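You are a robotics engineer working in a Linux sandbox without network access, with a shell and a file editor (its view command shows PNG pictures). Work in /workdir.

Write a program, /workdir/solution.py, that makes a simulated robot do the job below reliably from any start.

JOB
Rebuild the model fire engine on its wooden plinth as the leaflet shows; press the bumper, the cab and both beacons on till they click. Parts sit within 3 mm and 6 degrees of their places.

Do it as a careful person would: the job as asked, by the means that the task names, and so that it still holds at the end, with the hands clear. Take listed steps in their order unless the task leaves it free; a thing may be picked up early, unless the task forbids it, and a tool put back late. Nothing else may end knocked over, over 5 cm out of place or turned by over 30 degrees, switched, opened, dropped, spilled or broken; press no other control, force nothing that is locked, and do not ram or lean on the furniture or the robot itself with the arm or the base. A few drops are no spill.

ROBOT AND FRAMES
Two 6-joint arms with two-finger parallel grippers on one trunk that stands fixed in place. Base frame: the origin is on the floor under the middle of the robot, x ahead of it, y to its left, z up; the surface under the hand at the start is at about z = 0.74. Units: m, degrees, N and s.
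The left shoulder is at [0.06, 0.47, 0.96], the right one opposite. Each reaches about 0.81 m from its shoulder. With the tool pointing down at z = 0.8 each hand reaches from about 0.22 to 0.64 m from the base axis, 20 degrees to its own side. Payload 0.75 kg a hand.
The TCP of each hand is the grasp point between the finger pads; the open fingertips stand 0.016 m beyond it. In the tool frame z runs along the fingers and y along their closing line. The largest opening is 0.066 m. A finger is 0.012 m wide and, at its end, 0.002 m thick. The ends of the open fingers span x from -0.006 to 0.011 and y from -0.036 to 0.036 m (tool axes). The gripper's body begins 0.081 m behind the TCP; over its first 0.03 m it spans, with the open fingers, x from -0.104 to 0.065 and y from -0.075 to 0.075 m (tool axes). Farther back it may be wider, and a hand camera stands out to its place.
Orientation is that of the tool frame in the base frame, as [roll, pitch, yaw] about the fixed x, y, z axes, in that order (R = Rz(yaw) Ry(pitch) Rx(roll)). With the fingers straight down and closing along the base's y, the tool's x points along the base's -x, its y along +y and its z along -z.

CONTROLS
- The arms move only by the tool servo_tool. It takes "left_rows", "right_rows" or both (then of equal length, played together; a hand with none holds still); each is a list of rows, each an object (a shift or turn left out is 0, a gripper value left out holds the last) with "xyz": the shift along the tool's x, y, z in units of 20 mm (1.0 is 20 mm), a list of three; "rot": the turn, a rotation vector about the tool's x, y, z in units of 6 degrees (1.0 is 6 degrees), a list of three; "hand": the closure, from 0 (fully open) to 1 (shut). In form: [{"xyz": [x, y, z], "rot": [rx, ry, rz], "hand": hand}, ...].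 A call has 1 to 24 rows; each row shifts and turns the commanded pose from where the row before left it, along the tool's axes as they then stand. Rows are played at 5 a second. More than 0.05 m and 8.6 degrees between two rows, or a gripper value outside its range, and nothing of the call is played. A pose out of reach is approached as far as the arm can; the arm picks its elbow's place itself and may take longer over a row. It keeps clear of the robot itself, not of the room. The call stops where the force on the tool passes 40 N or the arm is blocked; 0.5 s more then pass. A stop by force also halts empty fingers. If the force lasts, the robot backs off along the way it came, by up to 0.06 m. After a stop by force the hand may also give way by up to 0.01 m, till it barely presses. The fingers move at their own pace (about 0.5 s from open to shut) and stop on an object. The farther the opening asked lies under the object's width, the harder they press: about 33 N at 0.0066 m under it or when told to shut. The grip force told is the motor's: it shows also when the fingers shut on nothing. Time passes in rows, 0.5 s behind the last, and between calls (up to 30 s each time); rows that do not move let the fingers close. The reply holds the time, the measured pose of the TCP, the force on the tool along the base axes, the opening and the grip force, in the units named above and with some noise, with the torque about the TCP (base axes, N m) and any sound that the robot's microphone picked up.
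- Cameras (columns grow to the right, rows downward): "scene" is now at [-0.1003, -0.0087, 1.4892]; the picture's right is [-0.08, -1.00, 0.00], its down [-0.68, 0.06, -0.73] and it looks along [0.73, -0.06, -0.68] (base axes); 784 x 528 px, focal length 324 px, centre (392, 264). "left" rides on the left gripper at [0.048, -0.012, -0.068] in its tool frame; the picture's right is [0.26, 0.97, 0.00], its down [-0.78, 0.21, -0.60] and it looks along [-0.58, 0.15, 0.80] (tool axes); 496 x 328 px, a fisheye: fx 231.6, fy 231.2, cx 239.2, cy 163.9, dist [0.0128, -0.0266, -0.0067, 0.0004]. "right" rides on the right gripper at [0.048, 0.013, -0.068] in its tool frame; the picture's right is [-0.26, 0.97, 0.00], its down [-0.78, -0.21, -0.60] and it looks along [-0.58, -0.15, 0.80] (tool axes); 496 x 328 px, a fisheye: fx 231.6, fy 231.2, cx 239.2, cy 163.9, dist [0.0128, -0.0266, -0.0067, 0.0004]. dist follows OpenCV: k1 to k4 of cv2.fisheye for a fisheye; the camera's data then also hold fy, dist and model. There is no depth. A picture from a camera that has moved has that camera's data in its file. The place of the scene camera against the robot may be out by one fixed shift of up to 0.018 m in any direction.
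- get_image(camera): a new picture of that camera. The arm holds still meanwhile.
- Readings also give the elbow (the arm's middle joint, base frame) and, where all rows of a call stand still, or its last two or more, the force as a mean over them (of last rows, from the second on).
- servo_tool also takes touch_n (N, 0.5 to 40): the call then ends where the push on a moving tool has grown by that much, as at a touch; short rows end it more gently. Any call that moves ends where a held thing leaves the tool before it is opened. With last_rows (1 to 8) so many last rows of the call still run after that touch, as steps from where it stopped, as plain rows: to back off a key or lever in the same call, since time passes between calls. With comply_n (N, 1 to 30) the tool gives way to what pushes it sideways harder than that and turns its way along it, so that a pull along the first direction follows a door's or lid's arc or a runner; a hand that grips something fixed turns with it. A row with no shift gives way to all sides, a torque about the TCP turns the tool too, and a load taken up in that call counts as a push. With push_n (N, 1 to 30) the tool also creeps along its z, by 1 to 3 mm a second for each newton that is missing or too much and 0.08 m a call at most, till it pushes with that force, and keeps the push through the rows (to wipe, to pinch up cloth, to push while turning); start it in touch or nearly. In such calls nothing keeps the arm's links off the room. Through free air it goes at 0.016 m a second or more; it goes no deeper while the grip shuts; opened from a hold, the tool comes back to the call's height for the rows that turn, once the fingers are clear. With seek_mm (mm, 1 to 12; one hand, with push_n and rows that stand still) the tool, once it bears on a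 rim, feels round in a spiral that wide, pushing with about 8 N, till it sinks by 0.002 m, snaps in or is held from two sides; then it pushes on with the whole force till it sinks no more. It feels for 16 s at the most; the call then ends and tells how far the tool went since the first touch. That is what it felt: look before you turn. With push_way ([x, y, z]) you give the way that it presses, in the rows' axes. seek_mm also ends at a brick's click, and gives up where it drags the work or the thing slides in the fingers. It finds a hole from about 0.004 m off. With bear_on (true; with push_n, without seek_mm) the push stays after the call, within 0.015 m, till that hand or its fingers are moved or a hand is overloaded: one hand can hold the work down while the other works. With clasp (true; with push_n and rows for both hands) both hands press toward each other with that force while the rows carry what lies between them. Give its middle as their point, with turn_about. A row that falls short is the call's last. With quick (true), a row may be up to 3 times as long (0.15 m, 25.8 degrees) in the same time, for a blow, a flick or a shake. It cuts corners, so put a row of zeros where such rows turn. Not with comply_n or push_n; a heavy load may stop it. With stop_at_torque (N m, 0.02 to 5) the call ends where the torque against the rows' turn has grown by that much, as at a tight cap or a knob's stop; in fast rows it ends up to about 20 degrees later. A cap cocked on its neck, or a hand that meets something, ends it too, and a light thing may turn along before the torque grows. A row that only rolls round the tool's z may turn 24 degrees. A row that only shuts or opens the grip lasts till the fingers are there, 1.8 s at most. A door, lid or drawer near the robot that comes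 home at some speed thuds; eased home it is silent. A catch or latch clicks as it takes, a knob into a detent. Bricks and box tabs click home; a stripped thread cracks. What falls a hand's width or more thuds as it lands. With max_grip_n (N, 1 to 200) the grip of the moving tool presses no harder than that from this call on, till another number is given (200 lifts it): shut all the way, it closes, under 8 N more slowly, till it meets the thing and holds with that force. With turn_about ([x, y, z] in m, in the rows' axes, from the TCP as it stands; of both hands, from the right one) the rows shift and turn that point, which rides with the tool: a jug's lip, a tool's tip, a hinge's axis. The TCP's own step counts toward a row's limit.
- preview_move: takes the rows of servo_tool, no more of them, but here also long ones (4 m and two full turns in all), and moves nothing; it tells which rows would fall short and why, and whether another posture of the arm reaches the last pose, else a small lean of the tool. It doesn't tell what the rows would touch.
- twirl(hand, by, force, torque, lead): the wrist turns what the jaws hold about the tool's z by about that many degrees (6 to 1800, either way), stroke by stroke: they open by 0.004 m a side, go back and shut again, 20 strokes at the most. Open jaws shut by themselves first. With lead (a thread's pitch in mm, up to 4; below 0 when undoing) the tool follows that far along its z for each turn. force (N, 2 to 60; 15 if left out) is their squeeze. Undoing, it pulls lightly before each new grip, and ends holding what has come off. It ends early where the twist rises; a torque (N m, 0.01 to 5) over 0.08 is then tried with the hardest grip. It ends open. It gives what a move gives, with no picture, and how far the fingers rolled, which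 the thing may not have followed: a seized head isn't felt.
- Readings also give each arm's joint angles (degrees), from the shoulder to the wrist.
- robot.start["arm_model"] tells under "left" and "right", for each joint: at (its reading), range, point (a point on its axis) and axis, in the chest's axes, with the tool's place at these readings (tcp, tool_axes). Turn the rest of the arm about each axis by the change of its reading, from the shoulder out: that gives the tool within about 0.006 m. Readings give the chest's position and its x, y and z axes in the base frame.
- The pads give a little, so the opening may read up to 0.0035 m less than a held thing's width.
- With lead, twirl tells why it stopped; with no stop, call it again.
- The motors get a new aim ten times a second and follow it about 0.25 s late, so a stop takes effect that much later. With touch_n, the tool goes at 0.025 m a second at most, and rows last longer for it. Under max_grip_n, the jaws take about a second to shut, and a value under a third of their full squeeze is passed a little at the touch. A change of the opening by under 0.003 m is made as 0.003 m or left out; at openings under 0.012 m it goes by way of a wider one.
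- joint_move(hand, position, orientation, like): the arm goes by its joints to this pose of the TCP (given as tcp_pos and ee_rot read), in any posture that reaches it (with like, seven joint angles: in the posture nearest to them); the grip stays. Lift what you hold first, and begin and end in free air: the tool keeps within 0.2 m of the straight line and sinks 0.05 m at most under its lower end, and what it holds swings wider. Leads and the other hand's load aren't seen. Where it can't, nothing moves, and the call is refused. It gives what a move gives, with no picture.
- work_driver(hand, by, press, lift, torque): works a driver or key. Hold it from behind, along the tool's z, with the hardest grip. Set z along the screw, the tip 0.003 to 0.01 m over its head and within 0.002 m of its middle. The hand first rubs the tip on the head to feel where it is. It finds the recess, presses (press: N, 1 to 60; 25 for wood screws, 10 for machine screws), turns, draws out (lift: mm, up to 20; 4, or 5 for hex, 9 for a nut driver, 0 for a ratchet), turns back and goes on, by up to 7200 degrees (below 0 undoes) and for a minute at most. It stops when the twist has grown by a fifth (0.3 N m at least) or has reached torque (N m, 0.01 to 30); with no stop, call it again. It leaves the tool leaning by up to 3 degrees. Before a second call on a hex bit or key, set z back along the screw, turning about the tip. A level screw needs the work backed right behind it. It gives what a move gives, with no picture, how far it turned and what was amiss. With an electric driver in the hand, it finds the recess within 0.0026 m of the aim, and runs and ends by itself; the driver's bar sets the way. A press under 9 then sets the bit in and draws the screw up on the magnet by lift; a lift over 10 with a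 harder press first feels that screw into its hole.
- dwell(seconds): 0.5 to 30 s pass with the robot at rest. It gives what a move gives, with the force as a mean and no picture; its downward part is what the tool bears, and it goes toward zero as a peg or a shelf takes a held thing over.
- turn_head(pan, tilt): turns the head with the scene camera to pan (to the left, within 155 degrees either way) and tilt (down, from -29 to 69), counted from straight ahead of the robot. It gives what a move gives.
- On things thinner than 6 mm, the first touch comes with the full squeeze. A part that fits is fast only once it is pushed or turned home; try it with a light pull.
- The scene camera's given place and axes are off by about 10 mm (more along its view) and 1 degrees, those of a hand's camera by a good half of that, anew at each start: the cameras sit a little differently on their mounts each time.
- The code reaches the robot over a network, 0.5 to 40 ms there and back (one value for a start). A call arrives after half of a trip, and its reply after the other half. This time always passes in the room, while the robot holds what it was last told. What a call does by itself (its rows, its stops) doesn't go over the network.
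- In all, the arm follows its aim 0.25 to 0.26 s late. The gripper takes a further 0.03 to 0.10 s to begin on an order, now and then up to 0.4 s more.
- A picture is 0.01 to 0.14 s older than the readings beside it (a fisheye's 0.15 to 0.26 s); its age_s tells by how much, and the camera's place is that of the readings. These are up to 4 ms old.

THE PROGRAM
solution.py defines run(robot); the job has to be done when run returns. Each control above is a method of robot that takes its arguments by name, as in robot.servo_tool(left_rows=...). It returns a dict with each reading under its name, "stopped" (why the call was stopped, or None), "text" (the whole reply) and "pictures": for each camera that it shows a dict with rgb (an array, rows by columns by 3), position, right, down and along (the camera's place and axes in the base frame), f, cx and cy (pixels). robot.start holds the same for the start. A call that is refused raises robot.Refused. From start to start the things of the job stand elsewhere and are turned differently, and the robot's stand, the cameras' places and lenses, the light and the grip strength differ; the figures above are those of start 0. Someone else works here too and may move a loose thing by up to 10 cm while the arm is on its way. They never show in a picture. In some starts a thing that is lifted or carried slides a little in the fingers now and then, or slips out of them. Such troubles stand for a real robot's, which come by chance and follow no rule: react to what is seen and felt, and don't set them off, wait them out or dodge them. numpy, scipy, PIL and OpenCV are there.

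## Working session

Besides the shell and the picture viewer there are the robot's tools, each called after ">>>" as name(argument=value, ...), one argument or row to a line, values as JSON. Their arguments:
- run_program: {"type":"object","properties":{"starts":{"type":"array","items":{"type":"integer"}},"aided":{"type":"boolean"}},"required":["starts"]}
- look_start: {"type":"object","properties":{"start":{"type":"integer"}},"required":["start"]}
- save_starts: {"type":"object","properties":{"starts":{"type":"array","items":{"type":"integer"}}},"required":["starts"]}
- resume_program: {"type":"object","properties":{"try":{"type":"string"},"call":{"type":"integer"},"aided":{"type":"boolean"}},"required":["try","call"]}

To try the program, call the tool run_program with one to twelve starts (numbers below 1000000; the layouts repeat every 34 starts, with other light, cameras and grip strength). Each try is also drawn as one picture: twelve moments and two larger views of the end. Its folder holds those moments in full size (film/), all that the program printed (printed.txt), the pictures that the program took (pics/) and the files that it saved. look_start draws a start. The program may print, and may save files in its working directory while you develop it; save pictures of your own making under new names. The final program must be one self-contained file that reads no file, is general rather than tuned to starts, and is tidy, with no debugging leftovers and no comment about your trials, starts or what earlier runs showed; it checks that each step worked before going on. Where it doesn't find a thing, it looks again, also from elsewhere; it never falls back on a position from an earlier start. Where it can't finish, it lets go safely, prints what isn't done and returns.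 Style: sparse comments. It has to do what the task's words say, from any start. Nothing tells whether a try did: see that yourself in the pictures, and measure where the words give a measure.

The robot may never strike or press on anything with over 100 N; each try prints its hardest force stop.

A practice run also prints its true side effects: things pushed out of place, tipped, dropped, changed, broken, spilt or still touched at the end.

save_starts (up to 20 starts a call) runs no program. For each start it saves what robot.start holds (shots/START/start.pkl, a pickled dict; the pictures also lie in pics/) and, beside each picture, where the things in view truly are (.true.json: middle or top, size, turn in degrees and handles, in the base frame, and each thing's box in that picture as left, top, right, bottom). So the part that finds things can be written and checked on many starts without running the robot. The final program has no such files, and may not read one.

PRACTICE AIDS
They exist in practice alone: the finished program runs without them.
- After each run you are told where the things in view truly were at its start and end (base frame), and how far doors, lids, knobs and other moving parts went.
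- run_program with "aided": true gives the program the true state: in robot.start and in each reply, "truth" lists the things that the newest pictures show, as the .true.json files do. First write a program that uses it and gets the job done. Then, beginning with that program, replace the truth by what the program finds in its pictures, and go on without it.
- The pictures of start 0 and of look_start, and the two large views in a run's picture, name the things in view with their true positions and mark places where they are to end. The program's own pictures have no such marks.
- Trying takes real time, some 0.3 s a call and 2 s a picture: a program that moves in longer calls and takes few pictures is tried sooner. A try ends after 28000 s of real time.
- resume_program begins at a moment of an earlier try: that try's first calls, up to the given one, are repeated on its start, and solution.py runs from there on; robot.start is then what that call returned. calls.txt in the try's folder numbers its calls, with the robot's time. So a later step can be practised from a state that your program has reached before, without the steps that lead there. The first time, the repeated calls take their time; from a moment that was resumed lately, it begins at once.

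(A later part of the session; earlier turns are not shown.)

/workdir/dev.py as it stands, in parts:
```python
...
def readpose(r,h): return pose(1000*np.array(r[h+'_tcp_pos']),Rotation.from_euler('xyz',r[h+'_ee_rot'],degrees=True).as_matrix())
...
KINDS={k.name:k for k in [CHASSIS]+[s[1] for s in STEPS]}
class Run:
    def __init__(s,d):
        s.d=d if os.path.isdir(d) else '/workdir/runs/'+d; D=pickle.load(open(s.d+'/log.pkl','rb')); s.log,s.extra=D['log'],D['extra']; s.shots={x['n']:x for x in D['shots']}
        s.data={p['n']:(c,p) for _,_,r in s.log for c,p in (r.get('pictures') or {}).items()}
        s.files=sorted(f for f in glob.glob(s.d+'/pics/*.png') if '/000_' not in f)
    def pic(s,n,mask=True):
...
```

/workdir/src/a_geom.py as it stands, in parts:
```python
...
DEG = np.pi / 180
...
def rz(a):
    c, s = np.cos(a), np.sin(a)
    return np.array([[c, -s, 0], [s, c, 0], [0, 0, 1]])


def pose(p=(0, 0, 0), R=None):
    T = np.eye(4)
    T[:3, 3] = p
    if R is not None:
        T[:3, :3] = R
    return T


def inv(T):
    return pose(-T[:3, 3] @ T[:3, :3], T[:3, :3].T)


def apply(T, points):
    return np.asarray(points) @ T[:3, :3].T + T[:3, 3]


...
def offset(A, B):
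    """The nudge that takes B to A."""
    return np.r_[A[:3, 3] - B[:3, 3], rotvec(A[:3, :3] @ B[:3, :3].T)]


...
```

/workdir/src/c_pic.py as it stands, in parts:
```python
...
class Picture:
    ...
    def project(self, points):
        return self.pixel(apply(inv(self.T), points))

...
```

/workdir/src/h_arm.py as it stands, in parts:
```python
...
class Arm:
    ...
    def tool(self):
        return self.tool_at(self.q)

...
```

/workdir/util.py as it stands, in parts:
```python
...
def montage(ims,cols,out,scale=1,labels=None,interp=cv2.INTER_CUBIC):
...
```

```bash
cd /workdir && cat > u1.py <<'EOF'
from dev import *
NAMES={'bumper':'front bumper','panel':'headlight panel','siren':'siren','bell':'brass bell','interior':'cab interior','cab':'fire engine cab','beacon':'amber beacon','cradle':'boom cradle','cover':'engine cover','ladder':'yellow ladder','locker':'tool locker','turret':'boom turret','main boom':'main boom','basket boom':'basket boom','basket':'rescue basket','chassis':'fire engine chassis'}
r=Run(sys.argv[1])
tr={}
for i,(name,kw,d) in enumerate(r.log):
    for c,p in (d.get('pictures') or {}).items(): tr[p['n']]=(i,d.get('truth') or [])
print([t for t in tr[45][1] if 'siren' in t['name']])
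# world fit
first={}
for n in sorted(tr):
    for t in tr[n][1]: first.setdefault(t['name']+str(t['centre']) if 'beacon' in t['name'] and n<25 else t['name'],t)
n0=min(n for n,x in r.shots.items() if len(x['things'])==17 and n>26)
A=[];Bq=[]
for k,T in r.shots[n0]['things']:
    if k!='beacon': A.append(np.array(first[NAMES[k]]['centre'])*1000); Bq.append(apply(T,KINDS[k].shape.middle))
A=np.array(A);Bq=np.array(Bq); a=A-A.mean(0); b=Bq-Bq.mean(0)
th=np.arctan2((a[:,0]*b[:,1]-a[:,1]*b[:,0]).sum(),(a[:,:2]*b[:,:2]).sum()); W=pose(Bq.mean(0)-rz(th)@A.mean(0),rz(th))
print((apply(W,A)-Bq).std(0))
last=None
for n,x in sorted(r.shots.items()):
    nx=r.shots.get(n+1)
    if not (x['load'] or nx and nx['load']): continue
    k=(x['load'] or nx['load'])[0]; tool=x['T']@inv(x['mount'])
    ts=[t for t in tr[n][1] if t['name'].startswith(NAMES[k])]
    if not ts: continue
    t=min(ts,key=lambda t:np.linalg.norm(apply(W,np.array(t['centre'])*1000)-tool[:3,3]))
    c=apply(inv(tool)@W,np.array(t['centre'])*1000)
    if not x['load']: print(k,'down',(-tool[2,:3]).round(2)); c0=c
    print('   ',n,(c-c0).round(1),t.get('tilt'),r.log[tr[n][0]][2].get('time'))
EOF
python3 u1.py 016_start8
```

```text
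[{'name': 'siren', 'centre': [0.502, 0.248, 0.781], 'size': [0.015, 0.012, 0.019], 'yaw': -115.0, 'tilt': 0, 'foot_top_z': [0.771, 0.79]}]
[0.61 0.67 0.5 ]
bumper down [0.13 0.   0.99]
    30 [0. 0. 0.] 0 None
    31 [ 0.1 -0.2 -1. ] 0 None
    32 [ 0.9 -0.3 -0.2] 1 None
    33 [ 0.7 -0.2 -0.5] 0 None
panel down [-0.5   0.01  0.86]
    37 [0. 0. 0.] 0 None
    38 [ 1.6 -0.6 -1.2] 0 None
    39 [ 2.2 -0.9 -0.4] 5 None
    40 [ 2.2 -1.1 -0.5] 4 None
siren down [0.13 0.   0.99]
    44 [0. 0. 0.] 0 None
    45 [ 0.7  0.3 -1. ] 0 None
    46 [0.5 0.7 0.2] 14 None
    47 [-0.4  0.6 -0.2] 21 None
    48 [-0.3  1.4 -0.8] 20 None
siren down [ 0.14 -0.    0.99]
    52 [0. 0. 0.] 0 None
    53 [-0.4  1.8 -1.8] 2 None
    54 [-0.2  1.1 -1.6] 2 None
    55 [-0.5  0.5 -1.8] 2 None
bell down [-0.26 -0.    0.96]
    59 [0. 0. 0.] 0 None
    60 [-0.7 -0.5 -0.8] 1 None
    61 [ 0.1 -0.1 -0.7] 1 None
    62 [-0.5  0.7 -1. ] 1 None
interior down [0.26 0.27 0.93]
    66 [0. 0. 0.] 17 None
    67 [ 0.   0.8 -0.2] 17 None
    68 [0.5 1.  0.7] 2 None
    69 [0.7 1.6 0.3] 1 None
    70 [0.6 1.7 0.1] 1 None
cab down [-0.39 -0.    0.92]
    74 [0. 0. 0.] 0 None
    75 [-0.4 -0.4 -0.2] 0 None
    76 [-0.4  0.2  0.7] 1 None
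    77 [-0.1 -0.1  0. ] 0 None
beacon down [ 0.26 -0.    0.97]
    81 [0. 0. 0.] 0 None
    82 [-2.  -0.3 -2.1] 4 None
    83 [-1.6 -2.  -1.4] 6 None
    84 [-1.9 -2.  -2. ] 6 None
beacon down [-0.38  0.    0.92]
    88 [0. 0. 0.] 0 None
    89 [ 0.8  1.  -0.5] 1 None
    90 [1.9 0.7 0.8] 1 None
    91 [2.2 0.8 0.4] 5 None
cover down [-0.13  0.2   0.97]
    95 [0. 0. 0.] 19 None
    96 [-0.6 -0.3  0.5] 19 None
    97 [-1.   0.7 -0.6] 1 None
cover down [-0.5   0.    0.87]
    101 [0. 0. 0.] 0 None
    102 [ 0.2 -0.2 -0.5] 1 None
    103 [-0.2 -0.9 -0.3] 0 None
    104 [-0.3 -0.9  0.4] 0 None
cradle down [-0.38 -0.    0.93]
    108 [0. 0. 0.] 0 None
    109 [ 0.1 -1.4 -0.1] 0 None
    110 [0.6 0.2 0.3] 1 None
    111 [-0.2  0.1  0.3] 1 None
    112 [ 0.5 -0.5  0.1] 1 None
ladder down [0.26 0.   0.97]
    116 [0. 0. 0.] 0 None
    117 [ 0.4 -0.6  0.5] 1 None
    118 [ 1.8 -1.9  0.6] 0 None
    119 [ 1.5 -2.   0.9] 1 None
locker down [ 0.13 -0.    0.99]
    123 [0. 0. 0.] 0 None
    124 [ 0. -0. -1.] 1 None
    125 [ 0.3 -1.3 -0.6] 0 None
    126 [-0.1 -0.4 -1.1] 0 None
turret down [ 0.01 -0.    1.  ]
    130 [0. 0. 0.] 0 None
    131 [-0.7 -0.1 -0.7] 0 None
    132 [-0.  -1.   0.7] 0 None
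    133 [-0.7 -1.4  0.2] 0 None
main boom down [0.26 0.   0.97]
    137 [0. 0. 0.] 0 None
    138 [-1.3 -0.2 -1. ] 1 None
    139 [-0.4  0.2 -0. ] 4 None
    140 [-1.4  0.2 -0.1] 4 None
```

```bash
cd /workdir && cat > t8.py <<'EOF'
from dev import *
r=Run(sys.argv[1]); ns=[int(a) for a in sys.argv[2:]]
ims=[]
for n in ns:
    pic=r.pic(n,False); uv=pic.project(apply(pic.T@inv(pic.mount),(3.9,0,12))); sc=5
    x0,y0=int(uv[0]-52),int(uv[1]-45)
    im=(255*np.clip(pic.rgb/255*1.15,0,1)**.7).astype(np.uint8)[max(y0,0):max(y0,0)+90,x0:x0+104]
    ims.append(cv2.resize(im,None,fx=sc,fy=sc,interpolation=cv2.INTER_CUBIC))
montage(ims,3,'v/a.png',labels=ns)
EOF
python3 t8.py 016_start8 44 45 46 47 52 53 88 89 90
```

```text
(no output)
```

View /workdir/v/a.png

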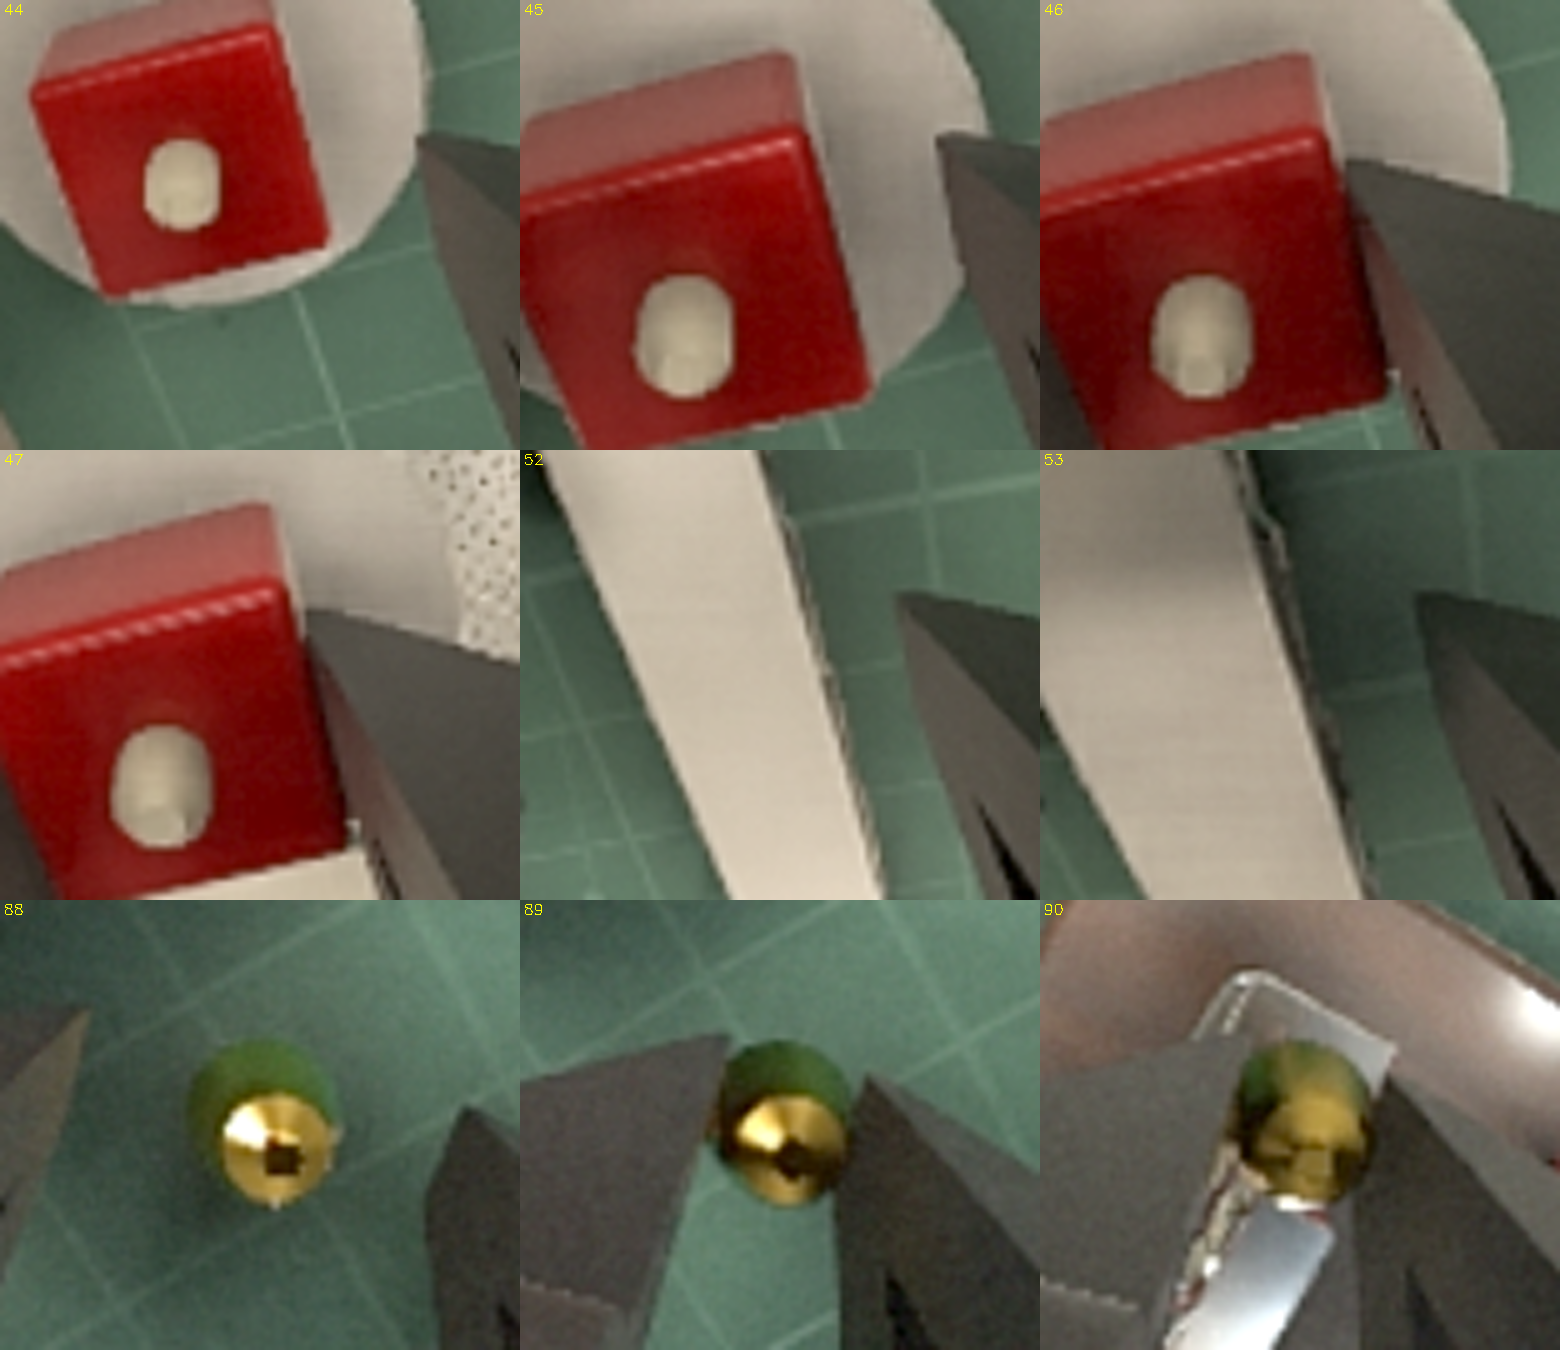

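```bash
cd /workdir && ls runs/016_start8/pics/*.png | sed -n '1,6p;40,48p' && sed -i "s|s.files=sorted(f for f in glob.glob(s.d+'/pics/\*.png') if '/000_' not in f)|s.files=sorted((f for f in glob.glob(s.d+'/pics/*.png') if '/000_' not in f),key=lambda f:int(os.path.basename(f).split('_')[0]))|" dev.py && python3 t8.py 016_start8 44 45 46 47 52 53 88 89 90
```

```text
runs/016_start8/pics/000_left.png
runs/016_start8/pics/000_right.png
runs/016_start8/pics/000_scene.png
runs/016_start8/pics/008_scene.png
runs/016_start8/pics/013_left.png
runs/016_start8/pics/016_left.png
runs/016_start8/pics/1086_right.png
runs/016_start8/pics/1090_right.png
runs/016_start8/pics/1094_right.png
runs/016_start8/pics/1098_right.png
runs/016_start8/pics/1125_right.png
runs/016_start8/pics/1128_right.png
runs/016_start8/pics/112_left.png
runs/016_start8/pics/1135_right.png
runs/016_start8/pics/1151_right.png
```

View /workdir/v/a.png

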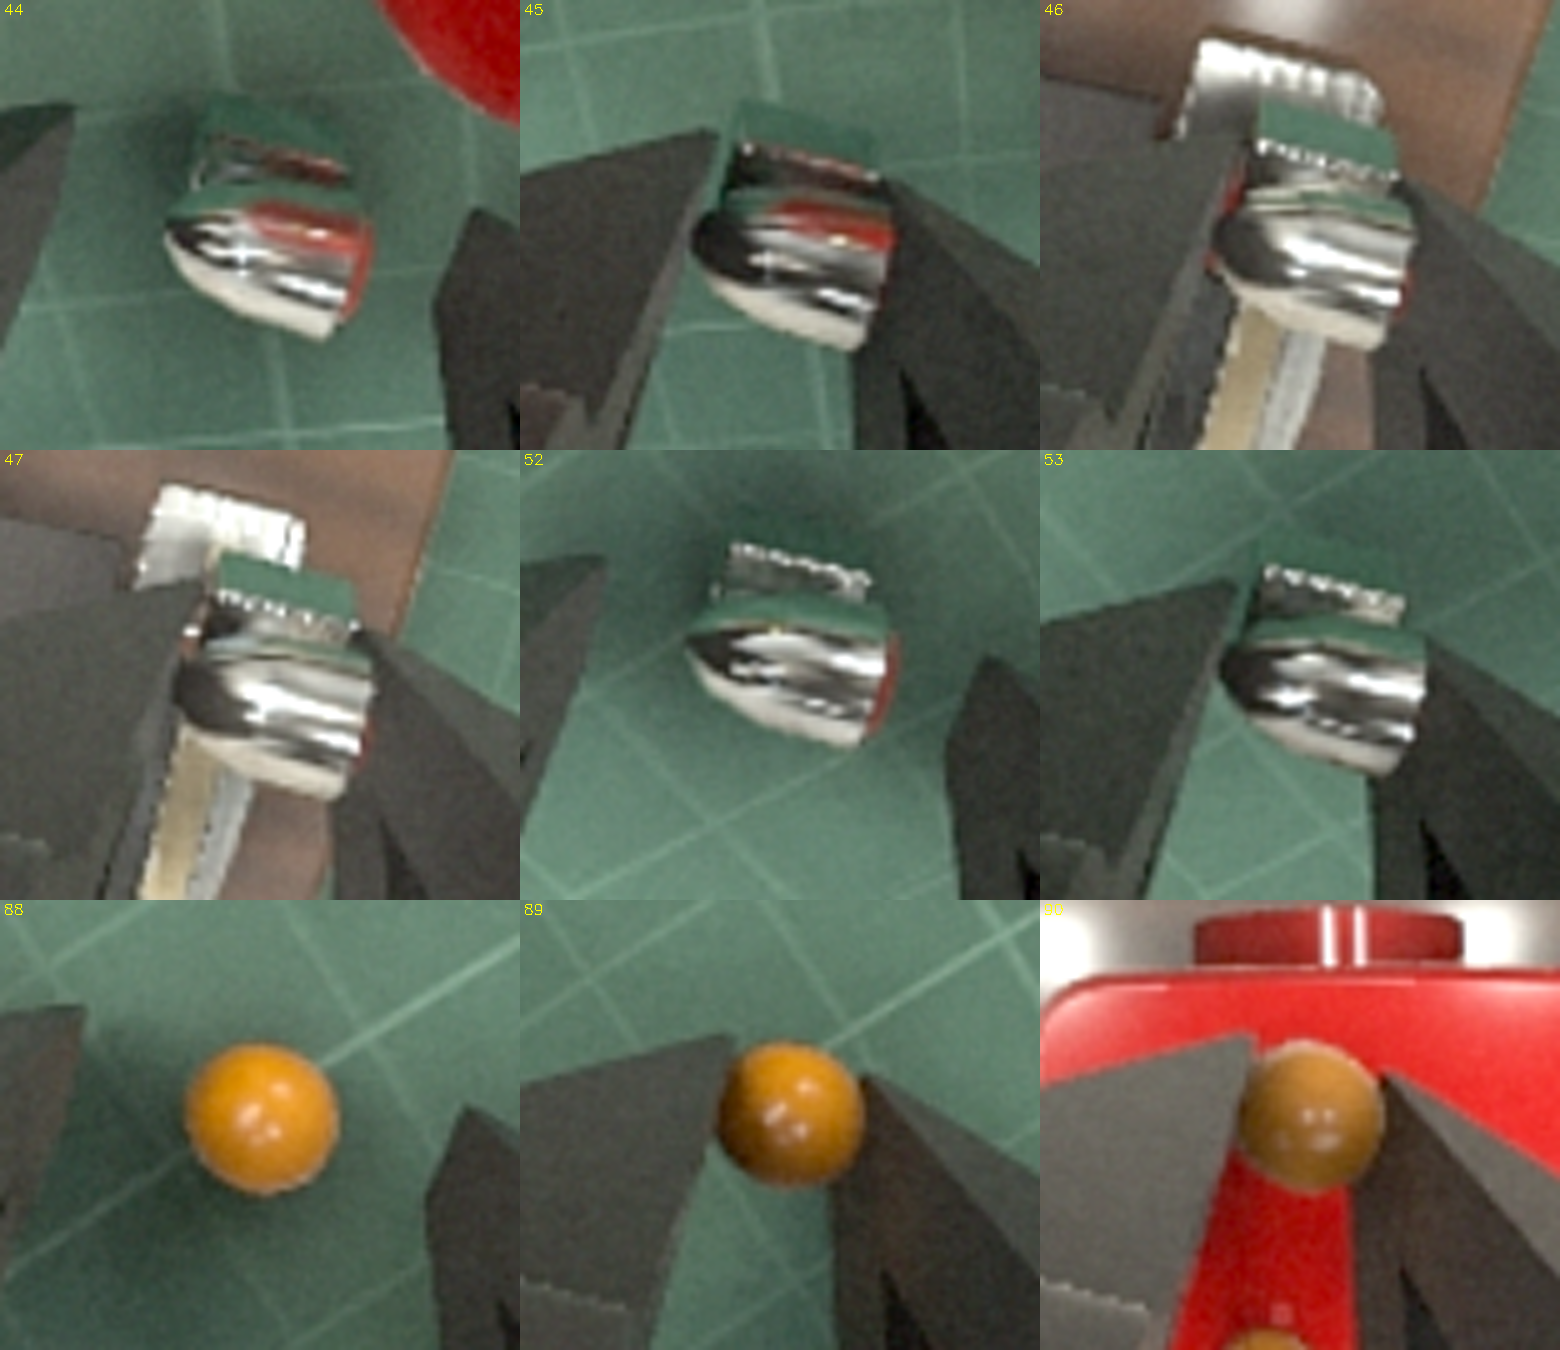

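```bash
cd /workdir && cat > u2.py <<'EOF'
from dev import *
r=Run(sys.argv[1])
last={}
for i,(name,kw,d) in enumerate(r.log):
    if name=='get_image': continue
    now={s:readpose(d,s) for s in ('left','right')}
    if 'max_grip_n' in kw:
        s='left' if 'left_rows' in kw else 'right'
        o=offset(now[s],last[s]); R=last[s][:3,:3]
        print(i,s,(o[:3]@R).round(2),(o[3:]@R/DEG).round(2),'w',d[s+'_gripper_width'],'F',d[s+'_force'],r.log[i-2][2][s+'_force'])
    last=now
EOF
python3 u2.py 016_start8; python3 t8.py 016_start8 80 81 82 83 37 38 108 109 110
```

```text
114 left [-0.1  -0.01  0.01] [0. 0. 0.] w 0.0219 F [3.2, -1.8, -1.0] [13.0, -3.7, -0.9]
201 left [-0.79 -0.26  0.81] [-0.   -0.2   0.17] w 0.0389 F [7.0, -4.1, 3.0] [1.7, -0.8, 2.7]
257 left [-0.21 -0.02  0.13] [0. 0. 0.] w 0.0134 F [-7.4, 4.2, 2.3] [-10.3, 4.9, 2.8]
310 left [1.43 0.1  1.41] [-0.11  0.3  -0.09] w 0.0136 F [0.4, -0.9, 4.1] [0.9, -2.1, 4.9]
368 left [-0.17  0.16 -0.45] [ 0.   -0.1  -0.01] w 0.0114 F [5.7, -2.2, -0.5] [5.5, -3.8, -7.8]
437 left [-0.52  0.17 -0.77] [ 0.02 -0.17  0.15] w 0.042 F [3.8, -0.8, -1.6] [-0.5, 0.0, -8.0]
516 left [ 0.08  0.02 -0.18] [-0.04 -0.11  0.08] w 0.0573 F [12.7, -9.4, -0.6] [12.5, -9.0, -6.2]
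643 left [1.1  0.12 0.77] [ 0.25 -0.2   0.19] w 0.0111 F [-0.7, -0.2, 3.6] [1.7, -1.6, 5.4]
702 left [-0.57 -0.77 -0.29] [-0.07 -0.01  0.19] w 0.0105 F [-7.7, 8.4, 3.2] [-7.2, 8.1, 3.5]
776 left [-0.01  0.12 -0.13] [ 0.07 -0.04  0.31] w 0.0309 F [8.7, -1.1, -2.1] [10.2, -0.1, -5.3]
816 right [-0.17  0.51  0.24] [ 0.06 -0.01 -0.25] w 0.0309 F [-4.8, -9.0, 3.5] [-2.8, -6.3, 3.1]
884 right [0.74 0.57 0.15] [0. 0. 0.] w 0.0313 F [5.2, 3.6, -0.6] [6.7, 6.1, -6.4]
978 right [-0.27  0.13 -0.02] [-0.13 -0.   -0.1 ] w 0.0138 F [-11.6, -1.1, 2.8] [-14.9, -2.1, 3.5]
1033 right [-0.36 -0.14  1.07] [-0.05  0.19  0.3 ] w 0.0153 F [-6.6, -2.2, 4.1] [-6.0, -3.0, 3.8]
1097 right [ 0.08  0.8  -0.1 ] [ 0.1 -0.   0. ] w 0.0211 F [-4.0, -0.7, 1.9] [-8.6, -0.6, 2.9]
1162 right [0.28 0.52 0.63] [-0.05  0.1   0.19] w 0.0153 F [-7.7, -7.4, 3.8] [-0.6, -1.9, 3.6]
```

```bash
cd /workdir && cat src/a_geom.py | sed -n 1,213p
```

```text
"""Builds the model fire engine on its plinth, step by step as the leaflet shows.

Lengths are in mm, angles in radians, poses are 4 x 4 matrices. The world frame lies in the
middle of the work board's top; the board's printed grid tells where a hand camera truly is.
"""
import contextlib
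import copy
import itertools
from collections import Counter

import cv2
import numpy as np
from scipy.optimize import linear_sum_assignment
from scipy.spatial import ConvexHull
from scipy.spatial.transform import Rotation

DEG = np.pi / 180
UP = np.array([0.0, 0.0, 1.0])


# Geometry

def rx(a):
    c, s = np.cos(a), np.sin(a)
    return np.array([[1, 0, 0], [0, c, -s], [0, s, c]])


def ry(a):
    c, s = np.cos(a), np.sin(a)
    return np.array([[c, 0, s], [0, 1, 0], [-s, 0, c]])


def rz(a):
    c, s = np.cos(a), np.sin(a)
    return np.array([[c, -s, 0], [s, c, 0], [0, 0, 1]])


def pose(p=(0, 0, 0), R=None):
    T = np.eye(4)
    T[:3, 3] = p
    if R is not None:
        T[:3, :3] = R
    return T


def inv(T):
    return pose(-T[:3, 3] @ T[:3, :3], T[:3, :3].T)


def apply(T, points):
    return np.asarray(points) @ T[:3, :3].T + T[:3, 3]


def turn(v):
    return cv2.Rodrigues(np.array(v, float))[0]


def rotvec(R):
    v = np.array([R[2, 1] - R[1, 2], R[0, 2] - R[2, 0], R[1, 0] - R[0, 1]]) / 2
    s, c = np.linalg.norm(v), (np.trace(R) - 1) / 2
    if c < -0.9:
        return Rotation.from_matrix(R).as_rotvec()
    return v * (np.arctan2(s, c) / s if s > 1e-12 else 1.0)


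def nudge(T, x):
    """T shifted by x[:3] and turned about its own origin by x[3:], both in world axes."""
    return pose(T[:3, 3] + x[:3], turn(x[3:]) @ T[:3, :3])


def offset(A, B):
    """The nudge that takes B to A."""
    return np.r_[A[:3, 3] - B[:3, 3], rotvec(A[:3, :3] @ B[:3, :3].T)]


def raised(T, dz):
    return pose(T[:3, 3] + UP * dz, T[:3, :3])


def unit(v):
    return v / np.maximum(np.linalg.norm(v, axis=-1, keepdims=True), 1e-12)


def wrap(a):
    return (a + np.pi) % (2 * np.pi) - np.pi


def spread(shift, angle):
    """Information matrix of a pose that is known to these mm and degrees."""
    return np.diag(np.r_[np.ones(3) * shift, np.ones(3) * angle * DEG] ** -2.0)


def thinned(n, most):
    return np.unique(np.linspace(0, n - 1, min(n, most)).astype(int))


class Shape:
    """A union of convex solids, each given as (paint, corner points[, paint of its top])."""

    def __init__(self, solids, step=1.0):
        self.solids = solids
        self.planes, self.paints, edges = [], [], []
        for number, (paint, points, *top) in enumerate(solids):
            hull = ConvexHull(points)
            eq = hull.equations
            same = (np.abs(eq[:, None] - eq[None]).max(2) < 1e-5).argmax(1)
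            planes = eq[np.unique(same)]
            self.planes.append(planes)
            self.paints.append(np.where(planes[:, 2] > 0.7, top[0] if top else paint, paint))
            for i, j in itertools.product(range(len(eq)), range(3)):
                k = hull.neighbors[i, j]
                if i < k and same[i] != same[k]:
                    a, b = np.delete(hull.simplices[i], j)
                    edges.append((number, a, b, eq[i, :3], eq[k, :3]))
        self.low = np.array([s[1].min(0) for s in solids])
        self.high = np.array([s[1].max(0) for s in solids])
        corners = np.vstack([s[1] for s in solids])
        self.corners = corners[ConvexHull(corners).vertices]
        self.middle = (self.low.min(0) + self.high.max(0)) / 2
        self.size = self.high.max(0) - self.low.min(0)
        self.radius = np.linalg.norm(self.corners - self.middle, axis=1).max()
        self.sample_edges(edges, step)
        sharp = self.edges[(self.edges[:, 6:9] * self.edges[:, 9:12]).sum(1) < 0.6, :3]
        self.probes = np.vstack([corners, sharp[::2]])
        self.aspects = {}

    def sample_edges(self, edges, step):
        rows = []
        for number, a, b, n1, n2 in edges:
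            p, q = self.solids[number][1][[a, b]]
            length = np.linalg.norm(q - p)
            count = int(np.ceil(length / step - 0.2))
            rows += [np.r_[p + (q - p) * t, (q - p) / length, n1, n2, length / count, number, a, b, t]
                     for t in (np.arange(count) + 0.5) / max(count, 1)]
        rows = np.array(rows)
        p, n1, n2 = rows[:, :3], rows[:, 6:9], rows[:, 9:12]
        own = np.array([s[0] for s in self.solids])[rows[:, 13].astype(int)]
        keep = self.paint_at(p + 0.02 * (n1 + n2)) == -1
        first, second = self.paint_at(p + 0.02 * (n1 - n2)), self.paint_at(p + 0.02 * (n2 - n1))
        keep &= (first != own) & (second != own)
        self.edges = rows[keep]

    def paint_at(self, points):
        paint = np.full(len(points), -1)
        for solid, planes, low, high in zip(self.solids, self.planes, self.low, self.high):
            i = np.flatnonzero(((points > low) & (points < high)).all(1))
            paint[i[(points[i] @ planes[:, :3].T + planes[:, 3] < 0).all(1)]] = solid[0]
        return paint

    def distance(self, points, within):
        """How far the points lie outside the shape, told up to 'within'."""
        best = np.full(len(points), float(within))
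        near = np.flatnonzero((np.abs(points - self.middle) < self.size / 2 + within).all(1))
        for planes, low, high in zip(self.planes, self.low, self.high) if len(near) else ():
            p = points[near]
            box = np.maximum(low - p, p - high)
            i = np.flatnonzero(box.max(1) < within)
            if len(i):
                gap = (p[i] @ planes[:, :3].T + planes[:, 3]).max(1)
                gap = np.where(gap > 0, np.maximum(gap, np.linalg.norm(np.maximum(box[i], 0), axis=1)), gap)
                best[near[i]] = np.minimum(best[near[i]], gap)
        return best

    def cast(self, eye, rays):
        """Depth, paint and normal where unit rays from the eye first meet the shape."""
        depth, paint, normal = np.full(len(rays), np.inf), np.full(len(rays), -1), np.zeros((len(rays), 3))
        to = (self.low + self.high) / 2 - eye
        slack = (to ** 2).sum(1) - ((self.high - self.low) ** 2).sum(1) / 4
        near = (rays @ to.T >= np.sqrt(np.maximum(slack, 0))) | (slack < 0)
        for k in np.flatnonzero(near.any(0)):
            i, planes = np.flatnonzero(near[:, k]), self.planes[k]
            slope = rays[i] @ planes[:, :3].T + 1e-12
            t = -(planes[:, :3] @ eye + planes[:, 3]) / slope
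            entry = np.where(slope < 0, t, -np.inf)
            face, first = entry.argmax(1), entry.max(1)
            hit = (first > 0) & (first < np.where(slope > 0, t, np.inf).min(1)) & (first < depth[i])
            i, face = i[hit], face[hit]
            depth[i], paint[i], normal[i] = first[hit], self.paints[k][face], planes[face, :3]
        return depth, paint, normal

    def hides(self, eye, points):
        d = points - eye
        length = np.linalg.norm(d, axis=1)
        return self.cast(eye, d / length[:, None])[0] < length - 0.3

    def aspect(self, eye, count):
        """Even samples of the surface that shows from about there: points, paints, the area of each."""
        key = (*np.rint(4 * unit(eye - self.middle)), count)
        if key not in self.aspects:
            toward = unit(np.array(key[:3]))
            long = np.eye(3)[np.argmax(self.size * np.sqrt(1.001 - toward ** 2))]
            axes = unit(np.array([np.cross(toward, long), np.cross(np.cross(toward, long), toward)]))
            eye = self.middle + toward * 8 * self.radius
            half = 1.1 * np.abs((self.corners - self.middle) @ axes.T).max(0)
            n = np.arange(int(1.5 * count))
            spots = np.c_[n * 0.618034 % 1, (n + 0.5) / len(n)] * 2 - 1
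            rays = unit(self.middle + spots * half @ axes - eye)
            depth, paint, _ = self.cast(eye, rays)
            hit = paint >= 0
            self.aspects[key] = eye + rays[hit] * depth[hit, None], paint[hit], 4 * half.prod() / len(n)
        return self.aspects[key]

    def outline(self, eye, most):
        """The edge samples that show from the eye, and whether each lies on a contour."""
        e = self.edges
        sight = unit(eye - e[:, :3])
        a, b = (sight * e[:, 6:9]).sum(1), (sight * e[:, 9:12]).sum(1)
        contour = a * b < 0
        crease = ((e[:, 6:9] * e[:, 9:12]).sum(1) < 0.6) & (np.minimum(a, b) > 0)
        i = np.flatnonzero(contour | crease)
        i = i[thinned(len(i), 2 * most)]
        i = i[~self.hides(eye, e[i, :3] + 0.05 * (e[i, 6:9] + e[i, 9:12]))]
        return e[i], contour[i]
```

```bash
cd /workdir && sed -n 1,95p src/c_pic.py; grep -n "^def \|^class " src/c_pic.py src/f_find.py src/d_kin.py; python3 - <<'EOF'
from dev import *
r=Run('016_start8')
for i in range(666,676):
    n,kw,d=r.log[i]; print(i,n,np.array(d['left_tcp_pos'])*1000,d['left_ee_rot'],d['left_force'],d.get('heard'),[ (np.round(np.array(x.get('xyz',[0,0,0]))*20,1),x.get('hand')) for x in kw.get('left_rows',[])][:1])
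EOF
```

```text
# Pictures

BOARD = np.array([170.0, 440.0])
TABLE = -8.0
PITCH = 20.0


def sample(image, uv):
    """The image's values at these pixels, interpolated."""
    flat = uv.reshape(-1, 2).astype(np.float32)
    n = len(flat)
    padded = np.zeros((n // 1000 + 1, 1000, 2), np.float32)
    padded.reshape(-1, 2)[:n] = flat
    values = cv2.remap(image, padded, None, cv2.INTER_LINEAR, borderMode=cv2.BORDER_REPLICATE)
    return values.reshape(-1, *image.shape[2:])[:n].reshape(uv.shape[:-1] + image.shape[2:])


def blur(image, sigma):
    return cv2.GaussianBlur(image, (0, 0), sigma)


def grown(mask, by):
    kernel = cv2.getStructuringElement(cv2.MORPH_ELLIPSE, (2 * abs(by) + 1,) * 2)
    return (cv2.dilate if by > 0 else cv2.erode)(mask.astype(np.uint8), kernel) > 0


class Picture:
    def __init__(self, data):
        self.rgb = np.asarray(data["rgb"], np.float32)
        self.f = np.array([data["f"], data.get("fy", data["f"])])
        self.centre = np.array([data["cx"], data["cy"]])
        self.dist = data["dist"] if data.get("model") == "fisheye" else None
        u, _, v = np.linalg.svd(np.stack([data["right"], data["down"], data["along"]], 1))
        self.told = pose(1000 * np.array(data["position"]), u @ v)
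        self.T = self.told
        self.smooth = blur(self.rgb, 0.7)
        h, w = self.rgb.shape[:2]
        self.pixels = np.stack(np.meshgrid(np.arange(w), np.arange(h)), 2).astype(np.float32)
        self.free = np.zeros((h, w), bool)
        self.free[3:-3, 3:-3] = True
        if self.dist is not None:
            self.free &= np.linalg.norm(self.pixels - [w / 2, h / 2], axis=2) < 0.475 * w
        self.frame, self.whole = self.free, self
        soft = blur(self.rgb, 1.5)
        self.green = (soft[..., 1] > 1.12 * soft[..., 0]) & (soft[..., 1] > np.maximum(soft[..., 2], 20))

    def seen_from(self, T, free=None):
        other = copy.copy(self)
        other.T, other.free = T, self.free if free is None else free
        return other

    def bend(self, t):
        k, s = self.dist, t * t
        return 1 + s * (k[0] + s * (k[1] + s * (k[2] + s * k[3])))

    def pixel(self, local):
        if self.dist is None:
            scale = 1 / np.maximum(local[..., 2], 1e-3)
        else:
            r = np.maximum(np.hypot(local[..., 0], local[..., 1]), 1e-9)
            t = np.minimum(np.arctan2(r, local[..., 2]), 1.3)
            scale = t * self.bend(t) / r
        return local[..., :2] * scale[..., None] * self.f + self.centre

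    def ray(self, uv):
        xy = (uv - self.centre) / self.f
        if self.dist is None:
            return unit(np.concatenate([xy, np.ones_like(xy[..., :1])], -1))
        t = r = np.clip(np.linalg.norm(xy, axis=-1, keepdims=True), 1e-9, 1.15)
        for _ in range(6):
            t = r / self.bend(t)
        return np.concatenate([unit(xy) * np.sin(t), np.cos(t)], -1)

    def project(self, points):
        return self.pixel(apply(inv(self.T), points))

    def on_level(self, uv, z=0.0, at=None):
        T = self.T if at is None else at
        d = self.ray(uv) @ T[:3, :3].T
        return T[:3, 3] + d * ((z - T[2, 3]) / np.minimum(d[..., 2:], -1e-3))

    def shows(self, uv):
        h, w = self.free.shape
        return self.free[np.clip(np.rint(uv[..., 1]).astype(int), 0, h - 1),
                         np.clip(np.rint(uv[..., 0]).astype(int), 0, w - 1)]

    def covered(self, solids, T):
        """The pixels that these solids cover when they stand at T."""
        mask = np.zeros(self.free.shape, np.uint8)
        for _, points, *_ in solids:
            local = apply(inv(self.T) @ T, points)
            if len(local) <= 16:
                t = np.linspace(0, 1, 12)[:, None, None, None]
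src/c_pic.py:10:def sample(image, uv):
src/c_pic.py:20:def blur(image, sigma):
src/c_pic.py:24:def grown(mask, by):
src/c_pic.py:29:class Picture:
src/c_pic.py:103:def grid_marks(pic):
src/c_pic.py:126:def grid_axes(normals, R):
src/c_pic.py:131:def fit_grid(pic, marks, T, prior, scales=(4, 3, 2, 1.5, 1, 0.7, 0.5, 0.5)):
src/c_pic.py:155:def find_grid(pic, marks, T):
src/c_pic.py:177:def grid_cells(pic, marks, T):
src/c_pic.py:195:def sight_grid(pic, guess, doubt):
src/f_find.py:26:def ground(xy):
src/f_find.py:30:def tints(pic):
src/f_find.py:35:def paint_evidence(pic, mat):
src/f_find.py:68:def evidence_at(pic, points, paints):
src/f_find.py:74:def sharpness(pic, points):
src/f_find.py:81:def plan_view(pictures):
src/f_find.py:93:def blobs(pictures):
src/f_find.py:100:def best_views(pictures, points, most=4):
src/f_find.py:105:def search(kind, pictures, centre, reach):
src/f_find.py:139:def colour_score(shape, poses, pictures):
src/f_find.py:150:def red_match(shape, T, pictures):
src/f_find.py:164:def climb(shape, T, pictures):
src/d_kin.py:8:def forward(shoulder, q):
src/d_kin.py:15:def inverse(shoulder, T):
src/d_kin.py:31:def gravity_load(q):
src/d_kin.py:40:class Calibration:
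666 servo_tool [491.6  62.8 856.8] [178.1, 10.2, 137.9] [5.3, -6.8, 9.8] None [(array([ 0.3, -0.1,  1.5]), None)]
667 servo_tool [491.6  62.7 857. ] [178.1, 10.0, 137.9] [-14.1, 13.5, 5.6] None [(array([ 0.7, -3.4,  1.7]), None)]
668 servo_tool [491.9  62.4 856.4] [178.1, 10.0, 137.9] [1.6, -1.9, 14.4] None [(array([-1.4, -0.1,  3. ]), None)]
669 servo_tool [492.2  62.2 856.3] [178.1, 10.1, 137.9] [-9.4, 8.5, 14.9] None [(array([-0.2, -0.1,  3.9]), None)]
670 servo_tool [492.4  62.1 856. ] [178.1, 10.2, 137.9] [-12.0, 11.0, 18.5] None [(array([ 0.7, -0.1,  3.4]), None)]
671 servo_tool [492.5  62.  855.8] [178.1, 10.2, 137.9] [-18.1, 16.2, 19.8] snap [(array([ 1.7, -0.1,  3.5]), None)]
672 servo_tool [492.6  62.1 858.5] [178.1, 10.0, 137.7] [-2.3, 1.4, 2.1] pop [(array([ -7.2,   1.7, -27.2]), None)]
673 servo_tool [492.6  62.1 857.5] [178.2, 10.0, 137.7] [5.2, -6.5, -0.2] None [(array([-0.5,  0.2, -2.7]), None)]
674 servo_tool [492.8  62.3 857.7] [178.1, 10.0, 137.7] [-4.3, 4.6, -1.9] None [(array([0, 0, 0]), 0.5954545454545455)]
675 servo_tool [492.8  62.3 861.1] [178.1, 9.9, 137.7] [-0.7, 1.8, -6.1] None [(array([ -4.2,  -1.4, -11.9]), None)]
```

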